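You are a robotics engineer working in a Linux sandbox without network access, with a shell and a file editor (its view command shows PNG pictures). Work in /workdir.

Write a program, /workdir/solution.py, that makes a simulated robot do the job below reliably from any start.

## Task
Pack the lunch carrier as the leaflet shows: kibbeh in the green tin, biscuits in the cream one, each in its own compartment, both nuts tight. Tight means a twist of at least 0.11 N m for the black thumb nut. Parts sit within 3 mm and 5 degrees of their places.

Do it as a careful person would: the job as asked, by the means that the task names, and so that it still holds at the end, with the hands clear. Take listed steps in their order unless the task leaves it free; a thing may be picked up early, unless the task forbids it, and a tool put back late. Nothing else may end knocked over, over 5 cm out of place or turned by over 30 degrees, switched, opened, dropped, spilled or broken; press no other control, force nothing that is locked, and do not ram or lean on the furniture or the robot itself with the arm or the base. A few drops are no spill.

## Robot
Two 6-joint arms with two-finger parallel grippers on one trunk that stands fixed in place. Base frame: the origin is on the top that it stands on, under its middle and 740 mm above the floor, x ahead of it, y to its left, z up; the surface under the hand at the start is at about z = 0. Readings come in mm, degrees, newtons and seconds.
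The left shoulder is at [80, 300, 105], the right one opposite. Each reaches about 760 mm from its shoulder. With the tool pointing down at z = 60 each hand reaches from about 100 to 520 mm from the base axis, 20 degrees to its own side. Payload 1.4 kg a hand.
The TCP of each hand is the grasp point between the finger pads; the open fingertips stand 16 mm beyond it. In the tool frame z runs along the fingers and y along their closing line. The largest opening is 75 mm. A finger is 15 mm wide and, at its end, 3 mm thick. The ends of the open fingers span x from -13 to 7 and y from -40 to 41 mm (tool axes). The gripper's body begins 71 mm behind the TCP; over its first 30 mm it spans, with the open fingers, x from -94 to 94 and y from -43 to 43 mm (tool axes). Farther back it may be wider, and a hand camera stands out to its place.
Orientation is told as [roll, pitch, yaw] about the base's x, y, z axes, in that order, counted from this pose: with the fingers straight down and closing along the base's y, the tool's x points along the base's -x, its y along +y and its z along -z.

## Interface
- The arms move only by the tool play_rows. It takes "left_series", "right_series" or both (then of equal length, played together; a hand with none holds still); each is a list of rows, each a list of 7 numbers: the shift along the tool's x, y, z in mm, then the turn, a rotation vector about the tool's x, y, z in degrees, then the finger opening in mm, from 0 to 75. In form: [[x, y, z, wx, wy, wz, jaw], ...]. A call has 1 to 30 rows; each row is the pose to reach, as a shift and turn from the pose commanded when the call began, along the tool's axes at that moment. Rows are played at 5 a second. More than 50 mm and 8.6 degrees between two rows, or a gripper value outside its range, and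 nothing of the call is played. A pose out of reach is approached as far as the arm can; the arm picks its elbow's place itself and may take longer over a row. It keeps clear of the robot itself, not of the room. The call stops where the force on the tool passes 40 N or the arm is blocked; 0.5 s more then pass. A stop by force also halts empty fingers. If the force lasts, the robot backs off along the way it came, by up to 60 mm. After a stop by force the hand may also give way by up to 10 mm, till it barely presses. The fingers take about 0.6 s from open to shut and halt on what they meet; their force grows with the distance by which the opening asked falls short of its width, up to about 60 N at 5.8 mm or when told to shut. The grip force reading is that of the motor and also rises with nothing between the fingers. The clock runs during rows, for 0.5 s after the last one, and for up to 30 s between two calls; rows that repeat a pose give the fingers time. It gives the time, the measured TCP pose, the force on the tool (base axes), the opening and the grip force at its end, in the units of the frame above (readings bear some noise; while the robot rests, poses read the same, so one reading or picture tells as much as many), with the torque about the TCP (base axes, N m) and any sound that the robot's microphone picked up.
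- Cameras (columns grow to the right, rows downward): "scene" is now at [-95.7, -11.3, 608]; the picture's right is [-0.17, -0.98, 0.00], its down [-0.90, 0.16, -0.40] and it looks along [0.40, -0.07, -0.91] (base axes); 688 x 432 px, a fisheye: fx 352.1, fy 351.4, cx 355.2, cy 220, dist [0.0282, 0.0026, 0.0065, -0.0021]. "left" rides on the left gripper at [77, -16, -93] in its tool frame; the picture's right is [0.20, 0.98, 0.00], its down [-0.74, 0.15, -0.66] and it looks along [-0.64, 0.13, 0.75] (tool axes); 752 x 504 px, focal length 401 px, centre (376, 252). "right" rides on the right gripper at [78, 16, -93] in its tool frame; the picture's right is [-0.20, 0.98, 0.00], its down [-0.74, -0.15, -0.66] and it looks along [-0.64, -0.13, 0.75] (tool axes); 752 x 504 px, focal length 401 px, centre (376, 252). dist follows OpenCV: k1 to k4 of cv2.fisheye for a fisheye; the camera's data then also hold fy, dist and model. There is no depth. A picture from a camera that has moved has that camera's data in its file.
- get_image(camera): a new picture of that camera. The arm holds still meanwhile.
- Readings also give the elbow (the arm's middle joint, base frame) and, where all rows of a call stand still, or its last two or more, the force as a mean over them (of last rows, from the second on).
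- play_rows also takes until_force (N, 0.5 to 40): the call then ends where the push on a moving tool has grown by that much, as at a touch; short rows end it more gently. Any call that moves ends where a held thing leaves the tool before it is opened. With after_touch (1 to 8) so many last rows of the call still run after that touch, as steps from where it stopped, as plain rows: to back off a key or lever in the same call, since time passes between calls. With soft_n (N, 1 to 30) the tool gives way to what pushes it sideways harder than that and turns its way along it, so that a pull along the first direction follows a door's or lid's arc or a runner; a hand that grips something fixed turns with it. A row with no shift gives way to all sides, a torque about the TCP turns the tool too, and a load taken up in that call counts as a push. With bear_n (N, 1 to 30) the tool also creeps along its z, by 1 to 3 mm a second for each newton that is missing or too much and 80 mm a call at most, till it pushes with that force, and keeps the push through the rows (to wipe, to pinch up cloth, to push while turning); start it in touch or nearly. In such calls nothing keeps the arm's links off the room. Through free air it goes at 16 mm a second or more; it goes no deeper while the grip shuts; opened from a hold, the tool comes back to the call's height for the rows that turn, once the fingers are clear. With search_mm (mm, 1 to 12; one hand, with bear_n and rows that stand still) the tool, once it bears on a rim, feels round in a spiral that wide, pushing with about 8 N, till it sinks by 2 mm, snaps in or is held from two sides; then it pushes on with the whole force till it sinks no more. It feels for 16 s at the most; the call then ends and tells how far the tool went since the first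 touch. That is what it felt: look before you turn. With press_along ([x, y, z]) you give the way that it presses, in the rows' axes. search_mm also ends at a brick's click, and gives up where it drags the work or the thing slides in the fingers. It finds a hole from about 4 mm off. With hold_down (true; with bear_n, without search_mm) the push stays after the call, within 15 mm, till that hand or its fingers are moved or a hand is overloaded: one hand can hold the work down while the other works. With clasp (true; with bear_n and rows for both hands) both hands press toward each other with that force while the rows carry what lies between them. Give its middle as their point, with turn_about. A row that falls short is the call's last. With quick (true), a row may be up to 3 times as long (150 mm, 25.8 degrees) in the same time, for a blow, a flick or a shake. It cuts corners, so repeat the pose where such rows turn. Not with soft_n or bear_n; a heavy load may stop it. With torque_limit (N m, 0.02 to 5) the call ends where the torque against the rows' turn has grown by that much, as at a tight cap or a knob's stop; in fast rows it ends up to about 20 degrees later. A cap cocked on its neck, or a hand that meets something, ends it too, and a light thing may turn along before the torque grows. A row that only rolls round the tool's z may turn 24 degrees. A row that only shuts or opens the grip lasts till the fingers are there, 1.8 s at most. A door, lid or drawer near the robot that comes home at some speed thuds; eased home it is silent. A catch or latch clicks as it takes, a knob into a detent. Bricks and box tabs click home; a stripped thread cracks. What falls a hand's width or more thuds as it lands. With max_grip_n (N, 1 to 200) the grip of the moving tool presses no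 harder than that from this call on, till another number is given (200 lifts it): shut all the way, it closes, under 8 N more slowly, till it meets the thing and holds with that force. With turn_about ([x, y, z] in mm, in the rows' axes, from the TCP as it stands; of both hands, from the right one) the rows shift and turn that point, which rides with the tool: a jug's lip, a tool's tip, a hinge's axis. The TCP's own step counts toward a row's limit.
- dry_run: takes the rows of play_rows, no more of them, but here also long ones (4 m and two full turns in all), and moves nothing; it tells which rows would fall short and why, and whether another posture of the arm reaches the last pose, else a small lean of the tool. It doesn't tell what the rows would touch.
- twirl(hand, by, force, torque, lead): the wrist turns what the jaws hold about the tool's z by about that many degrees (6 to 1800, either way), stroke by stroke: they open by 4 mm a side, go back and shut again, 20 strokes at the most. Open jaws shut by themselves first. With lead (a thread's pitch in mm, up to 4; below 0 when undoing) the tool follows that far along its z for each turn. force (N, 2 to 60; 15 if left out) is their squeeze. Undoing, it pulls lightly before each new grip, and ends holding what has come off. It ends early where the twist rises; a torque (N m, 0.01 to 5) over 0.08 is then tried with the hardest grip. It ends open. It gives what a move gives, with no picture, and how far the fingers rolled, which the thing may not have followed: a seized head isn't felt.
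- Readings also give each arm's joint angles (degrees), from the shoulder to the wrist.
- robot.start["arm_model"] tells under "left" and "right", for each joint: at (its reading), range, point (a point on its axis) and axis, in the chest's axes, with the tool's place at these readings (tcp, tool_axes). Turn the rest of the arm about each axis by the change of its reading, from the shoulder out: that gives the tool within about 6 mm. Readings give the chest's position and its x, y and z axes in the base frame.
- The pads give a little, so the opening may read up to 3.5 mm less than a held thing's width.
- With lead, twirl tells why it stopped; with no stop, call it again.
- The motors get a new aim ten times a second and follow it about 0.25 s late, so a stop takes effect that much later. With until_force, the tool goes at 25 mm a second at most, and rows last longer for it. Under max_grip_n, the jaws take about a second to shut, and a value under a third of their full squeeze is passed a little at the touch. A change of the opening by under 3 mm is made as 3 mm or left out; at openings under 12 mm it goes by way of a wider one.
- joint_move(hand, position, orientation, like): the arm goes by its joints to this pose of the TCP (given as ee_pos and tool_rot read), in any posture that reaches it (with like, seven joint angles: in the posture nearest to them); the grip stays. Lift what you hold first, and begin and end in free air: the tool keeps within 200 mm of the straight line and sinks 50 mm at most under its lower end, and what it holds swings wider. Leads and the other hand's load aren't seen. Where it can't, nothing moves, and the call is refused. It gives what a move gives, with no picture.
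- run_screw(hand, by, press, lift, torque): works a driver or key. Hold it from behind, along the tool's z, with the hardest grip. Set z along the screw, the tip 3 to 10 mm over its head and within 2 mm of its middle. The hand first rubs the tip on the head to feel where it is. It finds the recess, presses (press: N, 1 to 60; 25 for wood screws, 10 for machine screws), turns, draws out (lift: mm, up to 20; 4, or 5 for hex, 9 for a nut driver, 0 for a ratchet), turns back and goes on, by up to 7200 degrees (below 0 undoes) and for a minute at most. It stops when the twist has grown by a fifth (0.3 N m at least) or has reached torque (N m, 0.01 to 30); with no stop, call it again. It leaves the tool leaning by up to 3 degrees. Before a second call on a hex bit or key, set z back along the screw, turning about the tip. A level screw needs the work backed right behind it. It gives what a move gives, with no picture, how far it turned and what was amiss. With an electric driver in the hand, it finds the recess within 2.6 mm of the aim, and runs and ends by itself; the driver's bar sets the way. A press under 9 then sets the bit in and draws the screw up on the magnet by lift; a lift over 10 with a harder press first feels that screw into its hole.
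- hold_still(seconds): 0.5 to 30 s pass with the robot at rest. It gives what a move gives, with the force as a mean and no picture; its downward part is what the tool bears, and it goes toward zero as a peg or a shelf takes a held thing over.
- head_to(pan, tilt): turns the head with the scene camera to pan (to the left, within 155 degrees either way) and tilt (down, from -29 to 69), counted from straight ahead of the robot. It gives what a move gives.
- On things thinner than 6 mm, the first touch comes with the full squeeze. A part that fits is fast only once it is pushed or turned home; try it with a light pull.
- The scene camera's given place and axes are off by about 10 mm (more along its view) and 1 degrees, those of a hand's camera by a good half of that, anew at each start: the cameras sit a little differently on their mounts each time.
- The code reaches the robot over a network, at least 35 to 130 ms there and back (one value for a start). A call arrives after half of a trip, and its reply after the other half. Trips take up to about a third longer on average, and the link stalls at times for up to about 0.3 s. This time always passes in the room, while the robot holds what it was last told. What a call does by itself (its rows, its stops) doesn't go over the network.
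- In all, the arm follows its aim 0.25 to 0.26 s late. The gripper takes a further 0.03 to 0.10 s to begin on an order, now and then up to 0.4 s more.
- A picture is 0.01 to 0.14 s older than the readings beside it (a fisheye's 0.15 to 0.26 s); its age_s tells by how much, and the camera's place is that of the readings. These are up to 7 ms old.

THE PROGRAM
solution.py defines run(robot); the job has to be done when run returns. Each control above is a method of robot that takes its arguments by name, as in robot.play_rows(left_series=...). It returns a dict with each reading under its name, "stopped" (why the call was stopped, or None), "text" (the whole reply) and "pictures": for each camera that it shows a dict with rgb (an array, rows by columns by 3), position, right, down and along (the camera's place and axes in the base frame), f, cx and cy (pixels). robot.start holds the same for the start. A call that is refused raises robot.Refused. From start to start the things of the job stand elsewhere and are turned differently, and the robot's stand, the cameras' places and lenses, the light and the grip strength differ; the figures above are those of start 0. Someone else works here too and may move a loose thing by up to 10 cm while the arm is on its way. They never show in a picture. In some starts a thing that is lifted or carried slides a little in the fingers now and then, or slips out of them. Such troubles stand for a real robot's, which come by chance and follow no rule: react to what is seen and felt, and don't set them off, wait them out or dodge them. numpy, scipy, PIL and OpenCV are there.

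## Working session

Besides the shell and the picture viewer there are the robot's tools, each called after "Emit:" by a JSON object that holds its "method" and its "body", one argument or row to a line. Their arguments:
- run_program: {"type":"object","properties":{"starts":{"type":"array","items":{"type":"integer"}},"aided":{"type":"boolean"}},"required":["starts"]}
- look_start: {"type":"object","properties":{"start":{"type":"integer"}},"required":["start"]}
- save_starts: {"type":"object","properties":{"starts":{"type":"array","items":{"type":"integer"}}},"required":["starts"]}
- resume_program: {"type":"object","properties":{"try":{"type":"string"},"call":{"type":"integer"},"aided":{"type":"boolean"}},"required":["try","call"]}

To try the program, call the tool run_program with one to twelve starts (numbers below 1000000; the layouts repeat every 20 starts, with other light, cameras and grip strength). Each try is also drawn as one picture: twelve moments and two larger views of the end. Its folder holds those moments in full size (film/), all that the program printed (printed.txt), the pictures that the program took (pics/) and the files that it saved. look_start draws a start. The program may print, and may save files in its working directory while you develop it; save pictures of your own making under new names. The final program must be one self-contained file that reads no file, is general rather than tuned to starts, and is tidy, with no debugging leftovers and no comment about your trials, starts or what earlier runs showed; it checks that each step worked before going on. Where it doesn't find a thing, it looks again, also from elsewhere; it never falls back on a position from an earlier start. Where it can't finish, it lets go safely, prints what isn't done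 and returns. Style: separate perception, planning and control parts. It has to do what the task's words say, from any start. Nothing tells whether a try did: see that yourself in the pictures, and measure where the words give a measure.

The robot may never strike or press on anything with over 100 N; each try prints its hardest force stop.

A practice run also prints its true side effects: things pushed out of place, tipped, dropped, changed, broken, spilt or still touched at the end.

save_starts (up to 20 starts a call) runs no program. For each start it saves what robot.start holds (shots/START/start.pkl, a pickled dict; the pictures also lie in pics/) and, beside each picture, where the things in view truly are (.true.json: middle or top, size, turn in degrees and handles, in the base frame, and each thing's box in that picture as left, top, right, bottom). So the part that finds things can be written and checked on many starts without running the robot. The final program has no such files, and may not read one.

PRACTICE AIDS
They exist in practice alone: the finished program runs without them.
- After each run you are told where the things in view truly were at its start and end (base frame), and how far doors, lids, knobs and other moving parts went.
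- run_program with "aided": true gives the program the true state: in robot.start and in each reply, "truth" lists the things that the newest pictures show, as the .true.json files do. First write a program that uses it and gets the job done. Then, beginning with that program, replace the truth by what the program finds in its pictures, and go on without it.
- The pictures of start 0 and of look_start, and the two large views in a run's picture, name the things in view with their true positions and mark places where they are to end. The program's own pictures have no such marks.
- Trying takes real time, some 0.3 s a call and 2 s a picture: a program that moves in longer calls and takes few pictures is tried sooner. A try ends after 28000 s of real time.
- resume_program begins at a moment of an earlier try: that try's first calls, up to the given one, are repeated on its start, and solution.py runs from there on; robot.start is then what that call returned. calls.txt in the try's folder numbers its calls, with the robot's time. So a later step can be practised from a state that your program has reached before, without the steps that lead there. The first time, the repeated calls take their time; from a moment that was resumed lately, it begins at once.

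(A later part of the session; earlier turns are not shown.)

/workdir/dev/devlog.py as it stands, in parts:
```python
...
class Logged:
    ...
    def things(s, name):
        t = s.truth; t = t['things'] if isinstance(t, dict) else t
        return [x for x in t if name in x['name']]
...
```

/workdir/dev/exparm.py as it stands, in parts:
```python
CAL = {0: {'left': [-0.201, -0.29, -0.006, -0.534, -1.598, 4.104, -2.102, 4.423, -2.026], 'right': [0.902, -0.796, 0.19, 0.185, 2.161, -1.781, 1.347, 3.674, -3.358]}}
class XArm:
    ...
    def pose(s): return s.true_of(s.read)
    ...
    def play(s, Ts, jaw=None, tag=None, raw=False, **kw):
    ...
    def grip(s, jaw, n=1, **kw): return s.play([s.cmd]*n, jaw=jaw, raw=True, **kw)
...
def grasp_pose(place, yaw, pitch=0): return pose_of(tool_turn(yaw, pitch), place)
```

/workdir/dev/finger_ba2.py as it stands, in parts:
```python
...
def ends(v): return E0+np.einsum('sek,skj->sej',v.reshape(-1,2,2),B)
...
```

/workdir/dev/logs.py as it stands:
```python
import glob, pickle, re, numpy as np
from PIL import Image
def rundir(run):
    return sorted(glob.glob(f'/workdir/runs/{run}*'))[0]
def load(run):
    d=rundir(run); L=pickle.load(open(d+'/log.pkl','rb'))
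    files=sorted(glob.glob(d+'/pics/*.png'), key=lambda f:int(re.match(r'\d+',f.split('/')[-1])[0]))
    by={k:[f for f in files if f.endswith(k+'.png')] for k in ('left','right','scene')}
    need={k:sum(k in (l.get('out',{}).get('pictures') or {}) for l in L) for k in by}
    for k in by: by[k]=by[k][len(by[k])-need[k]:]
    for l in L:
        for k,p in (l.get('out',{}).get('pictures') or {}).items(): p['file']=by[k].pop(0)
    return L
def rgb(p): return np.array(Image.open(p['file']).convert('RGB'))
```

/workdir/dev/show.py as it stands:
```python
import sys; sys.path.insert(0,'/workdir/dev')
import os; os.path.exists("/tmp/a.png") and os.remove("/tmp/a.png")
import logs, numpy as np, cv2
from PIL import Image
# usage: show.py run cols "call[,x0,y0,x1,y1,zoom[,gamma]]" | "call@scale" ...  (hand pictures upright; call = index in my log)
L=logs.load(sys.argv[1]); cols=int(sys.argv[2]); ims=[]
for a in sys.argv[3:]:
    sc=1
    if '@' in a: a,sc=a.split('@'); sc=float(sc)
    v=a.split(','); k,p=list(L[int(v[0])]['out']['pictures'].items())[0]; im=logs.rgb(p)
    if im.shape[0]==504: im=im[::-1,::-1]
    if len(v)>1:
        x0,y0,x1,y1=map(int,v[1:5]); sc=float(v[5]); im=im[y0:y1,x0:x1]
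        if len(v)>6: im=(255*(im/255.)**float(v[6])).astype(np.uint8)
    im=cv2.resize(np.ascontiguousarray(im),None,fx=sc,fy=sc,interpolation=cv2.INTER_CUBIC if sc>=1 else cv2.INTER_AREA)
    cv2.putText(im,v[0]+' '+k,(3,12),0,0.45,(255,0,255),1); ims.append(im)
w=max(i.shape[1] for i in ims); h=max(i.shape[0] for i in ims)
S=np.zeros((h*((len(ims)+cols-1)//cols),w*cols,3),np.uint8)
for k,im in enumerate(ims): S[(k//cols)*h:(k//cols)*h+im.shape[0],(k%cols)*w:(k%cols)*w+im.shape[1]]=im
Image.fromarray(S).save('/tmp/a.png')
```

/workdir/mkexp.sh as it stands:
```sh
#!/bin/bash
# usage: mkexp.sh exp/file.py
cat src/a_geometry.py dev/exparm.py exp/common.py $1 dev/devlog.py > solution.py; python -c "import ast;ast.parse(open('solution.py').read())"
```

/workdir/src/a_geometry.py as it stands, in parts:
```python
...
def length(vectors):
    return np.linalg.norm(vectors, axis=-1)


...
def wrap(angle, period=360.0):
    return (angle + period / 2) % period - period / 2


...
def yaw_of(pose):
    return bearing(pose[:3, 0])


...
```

Emit:
{"method": "resume_program", "body": {
  "try": "019_start0",
  "call": 408,
  "aided": true
}}

```text
start 0: the program ran to its end; ended at 627 s after 123 calls; force stops 0; side effects: lunch nut is still touched; picture: runs/022_start0/film.png
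truly, at the start (base frame, mm): lunch carrier frame middle [216.0, 31.0, 56.0], turned -1.0 degrees; enamel tin middle [256.0, 302.0, 28.0], turned 120.0 degrees; enamel tin middle [426.0, 300.0, 28.0], turned -90.0 degrees; kibbeh ball middle [154.0, -101.0, 13.0], turned -18.0 degrees; maamoul biscuit middle [237.0, -173.0, 21.0], turned -90.0 degrees; kibbeh ball middle [307.0, -108.0, 21.0], turned -90.0 degrees; maamoul biscuit middle [307.0, -173.0, 21.0], turned -90.0 degrees; kibbeh ball middle [400.0, 0.0, 13.0], turned 87.0 degrees; maamoul biscuit middle [401.0, -169.0, 21.0], turned -36.0 degrees; kibbeh ball middle [472.0, 25.0, 13.0], turned -31.0 degrees; maamoul biscuit middle [419.0, 132.0, 13.0], turned -26.0 degrees; carrier lid middle [425.0, -293.0, 22.0], turned -90.0 degrees; carrying handle middle [315.0, -283.0, 35.0], turned -90.0 degrees; black thumb nut middle [252.0, -255.0, 18.0], turned 6.0 degrees; black thumb nut middle [205.0, -327.0, 18.0], turned -176.0 degrees; tin board middle [350.0, 300.0, 4.0], turned -90.0 degrees
truly, at the end (base frame, mm): lunch carrier frame middle [201.0, 32.0, 56.0], turned -11.0 degrees; enamel tin middle [201.0, 32.0, 28.0], turned -10.0 degrees; enamel tin middle [200.0, 32.0, 68.0], turned 170.0 degrees; kibbeh ball middle [154.0, -101.0, 13.0], turned -18.0 degrees; maamoul biscuit middle [237.0, -174.0, 21.0], turned -92.0 degrees; kibbeh ball middle [307.0, -108.0, 21.0], turned -90.0 degrees; maamoul biscuit middle [307.0, -173.0, 21.0], turned -90.0 degrees; kibbeh ball middle [400.0, 0.0, 13.0], turned 87.0 degrees; maamoul biscuit middle [402.0, -170.0, 21.0], turned -35.0 degrees; kibbeh ball middle [472.0, 25.0, 13.0], turned -31.0 degrees; maamoul biscuit middle [419.0, 132.0, 13.0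], turned -26.0 degrees; carrier lid middle [200.0, 31.0, 96.0], turned -16.0 degrees; carrying handle middle [200.0, 32.0, 119.0], turned -11.0 degrees; black thumb nut middle [124.0, 47.0, 108.0], turned -112.0 degrees; black thumb nut middle [278.0, 18.0, 107.0], turned -37.0 degrees; tin board middle [350.0, 300.0, 4.0], turned -90.0 degrees
9 nut r at [ 202.9 -328.4   32.6] lag [-2.  -1.4  3.7] [-0.1 -0.5 -0.3] F [0.4, -1.8, 1.7] M [0.04, 0.03, 0.01] gap 25.1 60.1 
11 picture right
 n 273.0 17.0 133.0 -36.0 f 199.0 34.0 -12.0 0 h 119.0 0
 n 277.0 18.0 130.0 -36.0 f 199.0 34.0 -12.0 0 h 119.0 0
23 picture right
 n 275.0 16.0 130.0 -36.0 f 199.0 34.0 -12.0 0 h 119.0 0
[-0.2  1.3 20.3]
[-1.5 -1.2 -0.5][-0.1 -0.7  0.2][ 0.3  0.1 -0.8][-0.2  0.1 -0.3][ 0.2 -0.3  0.3][ 0.4  0.5 -0.3][-0.4  0.2  0.3]
 n 275.0 18.0 113.0 -37.0 f 199.0 34.0 -12.0 0 h 119.0 0
0 [-2.0, -3.5, 0.3] 0.08 474.6  n 275.0 18.0 113.0 -157.0 f 199.0 34.0 -12.0 0 h 119.0 0
1 [-2.0, -3.6, 0.0] 0.06 482.9  n 275.0 18.0 113.0 83.0 f 199.0 34.0 -12.0 0 h 119.0 0
2 [-2.2, -4.2, -0.1] 0.07 491.5  n 275.0 18.0 112.0 -37.0 f 199.0 34.0 -12.0 0 h 119.0 0
3 [2.1, 1.2, 0.2] 0.05 500.4  n 275.0 18.0 112.0 -157.0 f 199.0 34.0 -12.0 0 h 119.0 0
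4 [0.3, -1.4, -0.7] 0.05 509.9  n 276.0 18.0 112.0 83.0 f 199.0 34.0 -12.0 0 h 119.0 0
5 [-1.5, -1.5, -0.1] 0.07 518.2  n 276.0 18.0 111.0 -37.0 f 199.0 34.0 -12.0 0 h 119.0 0
6 [-1.9, -4.1, -0.2] 0.03 527.2  n 276.0 18.0 111.0 -157.0 f 199.0 34.0 -12.0 0 h 119.0 0
7 [-0.7, -2.3, 0.2] 0.05 536.2  n 276.0 18.0 111.0 83.0 f 199.0 34.0 -12.0 0 h 119.0 0
8 [-0.7, -2.9, 0.4] 0.02 545.4  n 276.0 18.0 110.0 -37.0 f 199.0 34.0 -12.0 0 h 119.0 0
9 [-0.6, -2.1, 0.4] 0.09 554.2  n 276.0 18.0 110.0 -157.0 f 200.0 34.0 -11.0 0 h 119.0 0
10 [2.0, 1.5, 3.1] 0.07 563.3  n 276.0 18.0 110.0 83.0 f 200.0 33.0 -11.0 0 h 119.0 0
11 [0.0, -2.3, 0.1] 0.02 572.7  n 276.0 18.0 109.0 -37.0 f 200.0 33.0 -11.0 0 h 119.0 0
12 [-1.7, -4.0, 0.0] 0.03 581.8  n 276.0 18.0 109.0 -157.0 f 200.0 33.0 -11.0 0 h 119.0 0
13 [-0.9, -3.3, -0.8] 0.05 591.6  n 277.0 18.0 109.0 83.0 f 200.0 33.0 -11.0 0 h 119.0 0
14 [-2.5, -3.6, -0.2] -0.01 600.4  n 277.0 18.0 108.0 -37.0 f 200.0 33.0 -11.0 0 h 119.0 0
15 [-1.2, -2.6, 0.1] 0.06 609.4  n 277.0 18.0 108.0 -158.0 f 201.0 33.0 -11.0 0 h 119.0 0
16 [-2.3, -4.6, -1.1] 0.1 618.2  n 277.0 18.0 108.0 82.0 f 201.0 33.0 -11.0 0 h 119.0 0
17 [0.0, -1.6, -0.2] 0.04 626.5  n 278.0 18.0 107.0 -37.0 f 201.0 32.0 -11.0 0 h 119.0 0
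123 picture right
```

```bash
cd /workdir; tail -1 runs/022_start0/calls.txt
cat > exp/e16.py <<'EOF'
def nut(r, near, show=True):
    r.get_image(camera='scene'); t = min(r.things('nut'), key=lambda t: length(np.array(t['centre'][:2])-near[:2])); F = r.things('frame')[0]; H = r.things('handle')[0]
    if show: print(' n', t['yaw'], 'f', F['yaw'], H['tilt'])
    return np.array(t['centre'])
def experiment(r):
    R = XArm(r, 'right', CAL[0]['right'], jaw=22); c = R.pose[:3,3].copy(); n0 = nut(r, c); off = c-n0; n = n0; last = -23
    for k in range(3):
        at = lambda yaw: grasp_pose(n+off, yaw, 15)
        R.grip(36); R.play([at(y) for y in np.arange(last, 98, 20)]+[at(97)], quick=True); R.grip(0); f0 = r.things('frame')[0]['yaw']
        for y in np.arange(89, -24, -8):
            o = R.play([at(y)]*3); last = y
            print(k, y, round(wrap(yaw_of(R.pose)-yaw_of(R.aim)),1), o['right_force'], o['right_moment'][2], o.get('heard', ''), end=' '); m = nut(r, n)
            if abs(r.things('frame')[0]['yaw']-f0) > 8: R.grip(36); nut(r, n); return
        n = m
EOF
./mkexp.sh exp/e16.py
```

```text
531 626.5 s get_image
```

Emit:
{"method": "resume_program", "body": {
  "try": "022_start0",
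  "call": 531,
  "aided": true
}}

```text
start 0: the program ran to its end; ended at 645 s after 28 calls; force stops 0; side effects: lunch nut is still touched; picture: runs/023_start0/film.png
truly, at the start (base frame, mm): lunch carrier frame middle [216.0, 31.0, 56.0], turned -1.0 degrees; enamel tin middle [256.0, 302.0, 28.0], turned 120.0 degrees; enamel tin middle [426.0, 300.0, 28.0], turned -90.0 degrees; kibbeh ball middle [154.0, -101.0, 13.0], turned -18.0 degrees; maamoul biscuit middle [237.0, -173.0, 21.0], turned -90.0 degrees; kibbeh ball middle [307.0, -108.0, 21.0], turned -90.0 degrees; maamoul biscuit middle [307.0, -173.0, 21.0], turned -90.0 degrees; kibbeh ball middle [400.0, 0.0, 13.0], turned 87.0 degrees; maamoul biscuit middle [401.0, -169.0, 21.0], turned -36.0 degrees; kibbeh ball middle [472.0, 25.0, 13.0], turned -31.0 degrees; maamoul biscuit middle [419.0, 132.0, 13.0], turned -26.0 degrees; carrier lid middle [425.0, -293.0, 22.0], turned -90.0 degrees; carrying handle middle [315.0, -283.0, 35.0], turned -90.0 degrees; black thumb nut middle [252.0, -255.0, 18.0], turned 6.0 degrees; black thumb nut middle [205.0, -327.0, 18.0], turned -176.0 degrees; tin board middle [350.0, 300.0, 4.0], turned -90.0 degrees
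truly, at the end (base frame, mm): lunch carrier frame middle [193.0, 35.0, 56.0], turned -22.0 degrees; enamel tin middle [194.0, 35.0, 28.0], turned -21.0 degrees; enamel tin middle [193.0, 35.0, 68.0], turned 159.0 degrees; kibbeh ball middle [154.0, -101.0, 13.0], turned -18.0 degrees; maamoul biscuit middle [237.0, -174.0, 21.0], turned -92.0 degrees; kibbeh ball middle [307.0, -108.0, 21.0], turned -90.0 degrees; maamoul biscuit middle [307.0, -173.0, 21.0], turned -90.0 degrees; kibbeh ball middle [400.0, 0.0, 13.0], turned 87.0 degrees; maamoul biscuit middle [402.0, -170.0, 21.0], turned -35.0 degrees; kibbeh ball middle [472.0, 25.0, 13.0], turned -31.0 degrees; maamoul biscuit middle [419.0, 132.0, 13.0], turned -26.0 degrees; carrier lid middle [193.0, 34.0, 96.0], turned -27.0 degrees; carrying handle middle [193.0, 34.0, 119.0], turned -22.0 degrees; black thumb nut middle [121.0, 64.0, 108.0], turned -124.0 degrees; black thumb nut middle [266.0, 6.0, 107.0], turned -123.0 degrees; tin board middle [350.0, 300.0, 4.0], turned -90.0 degrees
 n -37.0 f -11.0 0
0 89 -0.2 [2.6, 1.6, 1.2] 0.04   n -45.0 f -11.0 0
0 81 0.2 [-1.4, -2.2, -0.2] 0.06   n -53.0 f -11.0 0
0 73 0.2 [0.1, -0.9, 0.2] 0.07   n -61.0 f -11.0 0
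0 65 0.2 [1.9, 1.1, 0.0] 0.08   n -69.0 f -11.0 0
0 57 0.5 [-1.3, -3.0, 0.8] 0.1   n -76.0 f -11.0 0
0 49 0.7 [3.1, -0.9, 1.0] 0.18   n -84.0 f -12.0 0
0 41 1.1 [0.3, -1.2, 0.6] 0.19   n -92.0 f -14.0 1
0 33 1.2 [-0.7, -4.2, 0.2] 0.21   n -100.0 f -14.0 1
0 25 1.8 [1.8, -1.9, 4.0] 0.26   n -107.0 f -16.0 1
0 17 2.3 [-0.6, -4.3, 1.6] 0.32   n -115.0 f -16.0 2
0 9 1.5 [-3.8, -4.5, 2.0] 0.18   n -124.0 f -22.0 2
 n -123.0 f -22.0 0
```

```bash
cd /workdir
python dev/show.py 007 2 "23,120,110,430,340,2.4" "23,430,110,740,340,2.4" "23,430,270,740,500,2.4" "11,430,110,740,340,2.4"
```

```text
(no output)
```

Emit:
{"method": "save_starts", "body": {
  "starts": [20,21,22,23,24,25,26,27,28,29,30,31,32,33,34,35,36,37,38,39]
}}

```text
shots/20: start.pkl, pics/000_scene.true.json, pics/000_right.true.json, pics/000_left.true.json
shots/21: start.pkl, pics/000_scene.true.json, pics/000_right.true.json, pics/000_left.true.json
shots/22: start.pkl, pics/000_scene.true.json, pics/000_right.true.json, pics/000_left.true.json
shots/23: start.pkl, pics/000_scene.true.json, pics/000_right.true.json, pics/000_left.true.json
shots/24: start.pkl, pics/000_scene.true.json, pics/000_right.true.json, pics/000_left.true.json
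shots/25: start.pkl, pics/000_scene.true.json, pics/000_right.true.json, pics/000_left.true.json
shots/26: start.pkl, pics/000_scene.true.json, pics/000_right.true.json, pics/000_left.true.json
shots/27: start.pkl, pics/000_scene.true.json, pics/000_right.true.json, pics/000_left.true.json
shots/28: start.pkl, pics/000_scene.true.json, pics/000_right.true.json, pics/000_left.true.json
shots/29: start.pkl, pics/000_scene.true.json, pics/000_right.true.json, pics/000_left.true.json
shots/30: start.pkl, pics/000_scene.true.json, pics/000_right.true.json, pics/000_left.true.json
shots/31: start.pkl, pics/000_scene.true.json, pics/000_right.true.json, pics/000_left.true.json
shots/32: start.pkl, pics/000_scene.true.json, pics/000_right.true.json, pics/000_left.true.json
shots/33: start.pkl, pics/000_scene.true.json, pics/000_right.true.json, pics/000_left.true.json
shots/34: start.pkl, pics/000_scene.true.json, pics/000_right.true.json, pics/000_left.true.json
shots/35: start.pkl, pics/000_scene.true.json, pics/000_right.true.json, pics/000_left.true.json
shots/36: start.pkl, pics/000_scene.true.json, pics/000_right.true.json, pics/000_left.true.json
shots/37: start.pkl, pics/000_scene.true.json, pics/000_right.true.json, pics/000_left.true.json
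shots/38: start.pkl, pics/000_scene.true.json, pics/000_right.true.json, pics/000_left.true.json
shots/39: start.pkl, pics/000_scene.true.json, pics/000_right.true.json, pics/000_left.true.json
```

Emit:
{"method": "save_starts", "body": {
  "starts": [40,41,42,43,44,45,46,47,48,49,50,51,52,53,54,55,56,57,58,59]
}}

```text
shots/40: start.pkl, pics/000_scene.true.json, pics/000_right.true.json, pics/000_left.true.json
shots/41: start.pkl, pics/000_scene.true.json, pics/000_right.true.json, pics/000_left.true.json
shots/42: start.pkl, pics/000_scene.true.json, pics/000_right.true.json, pics/000_left.true.json
shots/43: start.pkl, pics/000_scene.true.json, pics/000_right.true.json, pics/000_left.true.json
shots/44: start.pkl, pics/000_scene.true.json, pics/000_right.true.json, pics/000_left.true.json
shots/45: start.pkl, pics/000_scene.true.json, pics/000_right.true.json, pics/000_left.true.json
shots/46: start.pkl, pics/000_scene.true.json, pics/000_right.true.json, pics/000_left.true.json
shots/47: start.pkl, pics/000_scene.true.json, pics/000_right.true.json, pics/000_left.true.json
shots/48: start.pkl, pics/000_scene.true.json, pics/000_right.true.json, pics/000_left.true.json
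shots/49: start.pkl, pics/000_scene.true.json, pics/000_right.true.json, pics/000_left.true.json
shots/50: start.pkl, pics/000_scene.true.json, pics/000_right.true.json, pics/000_left.true.json
shots/51: start.pkl, pics/000_scene.true.json, pics/000_right.true.json, pics/000_left.true.json
shots/52: start.pkl, pics/000_scene.true.json, pics/000_right.true.json, pics/000_left.true.json
shots/53: start.pkl, pics/000_scene.true.json, pics/000_right.true.json, pics/000_left.true.json
shots/54: start.pkl, pics/000_scene.true.json, pics/000_right.true.json, pics/000_left.true.json
shots/55: start.pkl, pics/000_scene.true.json, pics/000_right.true.json, pics/000_left.true.json
shots/56: start.pkl, pics/000_scene.true.json, pics/000_right.true.json, pics/000_left.true.json
shots/57: start.pkl, pics/000_scene.true.json, pics/000_right.true.json, pics/000_left.true.json
shots/58: start.pkl, pics/000_scene.true.json, pics/000_right.true.json, pics/000_left.true.json
shots/59: start.pkl, pics/000_scene.true.json, pics/000_right.true.json, pics/000_left.true.json
```

View /tmp/a.png

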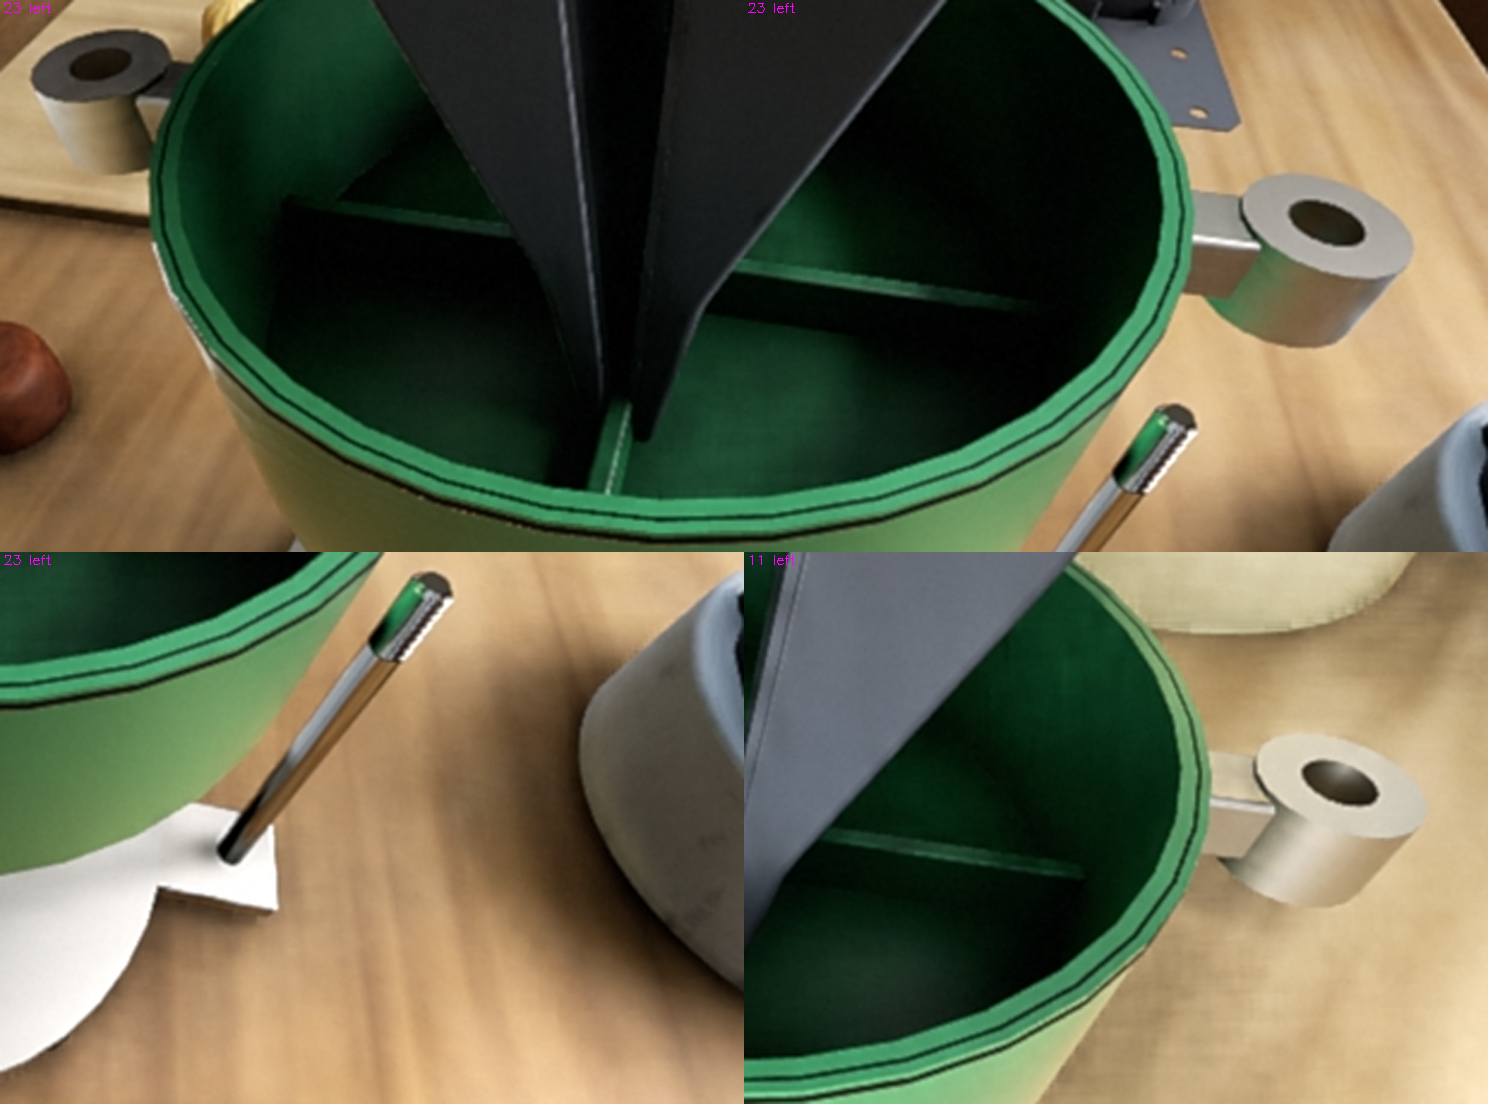

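```bash
cd /workdir; ls; ls src dev exp runs; cat src/a_geometry.py
```

```text
dev
exp
mkexp.sh
pics
runs
shots
solution.py
src
start0
dev:
base0.py
base1.py
cal0.pkl
cal0.py
crop.py
devlog.py
dims.py
errfit.py
exparm.py
finger.pkl
finger3.pkl
finger_ba.py
finger_ba2.py
logs.py
sheet.py
show.py
showlog.py
vis0.py

exp:
common.py
e1.py
e10.py
e11.py
e12.py
e13.py
e14.py
e15.py
e16.py
e2.py
e3.py
e4.py
e5.py
e6.py
e7.py
e8.py
e9.py

runs:
002_start1
003_start0
004_start0
005_start10
005_start19
005_start3
005_start8
006_start0
007_start0
008_start0
009_start0
010_start0
011_start0
012_start0
013_start0
014_start0
015_start0
016_start0
017_start0
018_start0
019_start0
020_start0
021_start0
022_start0
023_start0

src:
a_geometry.py
"""Packs the lunch carrier: two filled tins, lid, handle and two tight thumb nuts.

Lengths are in mm and angles in degrees. A pose is a 4x4 matrix in the robot's base frame.
A part's own frame has its origin in the middle of its underside and its x along the posts' line.
"""
import itertools
from dataclasses import dataclass, field

import cv2
import numpy as np

# ======================================================================================
# Geometry
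# ======================================================================================

UP = np.array([0.0, 0.0, 1.0])
TOOL_DOWN = np.diag([-1.0, 1.0, -1.0])
SIDES = ("left", "right")


def rotation(vector):
    """Rotation matrix of a rotation vector."""
    return cv2.Rodrigues(np.radians(np.asarray(vector, float)))[0]


def rotation_vector(matrix):
    return np.degrees(cv2.Rodrigues(np.ascontiguousarray(matrix))[0].ravel())


def about_x(angle):
    return rotation([angle, 0, 0])


def about_y(angle):
    return rotation([0, angle, 0])


def about_z(angle):
    return rotation([0, 0, angle])


def pose_of(turn=None, place=(0, 0, 0)):
    pose = np.eye(4)
    if turn is not None:
        pose[:3, :3] = turn
    pose[:3, 3] = place
    return pose


def shift(x=0.0, y=0.0, z=0.0):
    return pose_of(place=(x, y, z))


def twist(step):
    """Pose of a shift (first three numbers) and a rotation vector (last three)."""
    return pose_of(rotation(step[3:6]), step[:3])


def untwist(pose):
    return np.concatenate([pose[:3, 3], rotation_vector(pose[:3, :3])])


def inverse(pose):
    return pose_of(pose[:3, :3].T, -pose[:3, :3].T @ pose[:3, 3])


def apply(pose, points):
    return np.asarray(points, float) @ pose[:3, :3].T + pose[:3, 3]


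def length(vectors):
    return np.linalg.norm(vectors, axis=-1)


def unit(vectors):
    return vectors / (length(vectors)[..., None] + 1e-12)


def wrap(angle, period=360.0):
    return (angle + period / 2) % period - period / 2


def bearing(vector):
    return float(np.degrees(np.arctan2(vector[1], vector[0])))


def yaw_of(pose):
    return bearing(pose[:3, 0])


def tilt_of(pose):
    return float(np.degrees(np.arccos(np.clip(pose[2, 2], -1, 1))))


def upright(place, yaw=0.0):
    return pose_of(about_z(yaw), place)


def turned_about(pose, point, vector):
    """The pose after a rotation about a point, both given in the base frame."""
    turn = rotation(vector)
    return pose_of(turn, point - turn @ point) @ pose


def gap_between(first, second):
    """Distance and angle between two poses."""
    step = untwist(inverse(first) @ second)
    return length(step[:3]), length(step[3:])


def blend(first, second, share):
    """The pose a share of the straight way from one pose to another."""
    return first @ twist(share * untwist(inverse(first) @ second))


def tool_turn(yaw, pitch=0.0, roll=0.0):
    """Tool orientation: fingers down, leaned away from the hand camera by pitch, turned by yaw."""
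    return about_z(yaw) @ about_y(-pitch) @ about_x(roll) @ TOOL_DOWN


class Kinematics:
    """One arm's chain: turntable, three joints in a plane, a sideways wrist joint and the roll."""

    UPPER_ARM, FOREARM, WRIST_LINK, ELBOW_BEND, SHOULDER_OFFSET = 264.0, 252.3, 74.0, 13.76, 20.0
    WRIST_TO_TCP = np.array([44.0, 0.0, 166.2])
    LOW = np.array([-148.0, -88.0, 24.0, -88.0, 2.0, -118.0])
    HIGH = np.array([173.0, 118.0, 175.0, 88.0, 178.0, 118.0])

    def __init__(self, side):
        self.sign = 1 if side == "left" else -1
        self.base = np.array([60.0, 300.0 * self.sign, 105.0])

    def joint_places(self, joints):
        """Shoulder, elbow, forearm's end and wrist centre."""
        slopes = np.radians(np.cumsum(joints[1:4]) - [0, self.ELBOW_BEND, 0])
        links = np.array([self.UPPER_ARM, self.FOREARM, self.WRIST_LINK])
        out = self.SHOULDER_OFFSET + np.concatenate([[0], np.cumsum(links * np.sin(slopes))])
        up = np.concatenate([[0], np.cumsum(links * np.cos(slopes))])
        azimuth = np.radians(-self.sign * joints[0])
        return self.base + np.stack([out * np.cos(azimuth), out * np.sin(azimuth), up], 1)

    def forward(self, joints):
        turn = (about_z(-self.sign * joints[0]) @ about_y(np.sum(joints[1:4]) - 180)
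                @ about_x(self.sign * (joints[4] - 90)) @ about_z(self.sign * joints[5]) @ TOOL_DOWN)
        return pose_of(turn, self.joint_places(joints)[3] + turn @ self.WRIST_TO_TCP)

    def solve(self, pose):
        """Joint angles for a tool pose, or None if it is too far; the limits are not checked."""
        wrist = pose[:3, 3] - pose[:3, :3] @ self.WRIST_TO_TCP - self.base
        azimuth = bearing(wrist)
        local = about_z(-azimuth) @ pose[:3, :3]
        sideways = np.degrees(np.arcsin(np.clip(local[1, 2], -1, 1)))
        slope = np.degrees(np.arctan2(local[0, 2], local[2, 2])) % 360
        out = np.hypot(*wrist[:2]) - self.SHOULDER_OFFSET - self.WRIST_LINK * np.sin(np.radians(slope))
        up = wrist[2] - self.WRIST_LINK * np.cos(np.radians(slope))
        cosine = ((out ** 2 + up ** 2 - self.UPPER_ARM ** 2 - self.FOREARM ** 2)
                  / (2 * self.UPPER_ARM * self.FOREARM))
        if abs(cosine) > 1:
            return None
        bend = np.arccos(cosine)
        shoulder = np.degrees(np.arctan2(out, up) - np.arctan2(self.FOREARM * np.sin(bend),
                                                               self.UPPER_ARM + self.FOREARM * cosine))
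        elbow = np.degrees(bend) + self.ELBOW_BEND
        roll = bearing(((about_y(slope - 180) @ about_x(sideways)).T @ local @ TOOL_DOWN)[:, 0])
        return np.array([-self.sign * azimuth, shoulder, elbow, slope - shoulder - elbow,
                         90 + self.sign * sideways, self.sign * roll])

    def margin(self, joints):
        """How far the nearest joint is from its limit; below zero when out of reach."""
        if joints is None:
            return -99.0
        return float(min(np.min(joints - self.LOW), np.min(self.HIGH - joints)))


def nominal_camera_mount(side):
    """Pose of a hand camera (x right, y down, z along its view) in the tool frame, as designed."""
    swing = about_z(-11.73 if side == "left" else 11.73)
    return pose_of(swing @ about_y(-41.0) @ about_z(90.0), swing @ [79.15, 0.0, -93.5])
```

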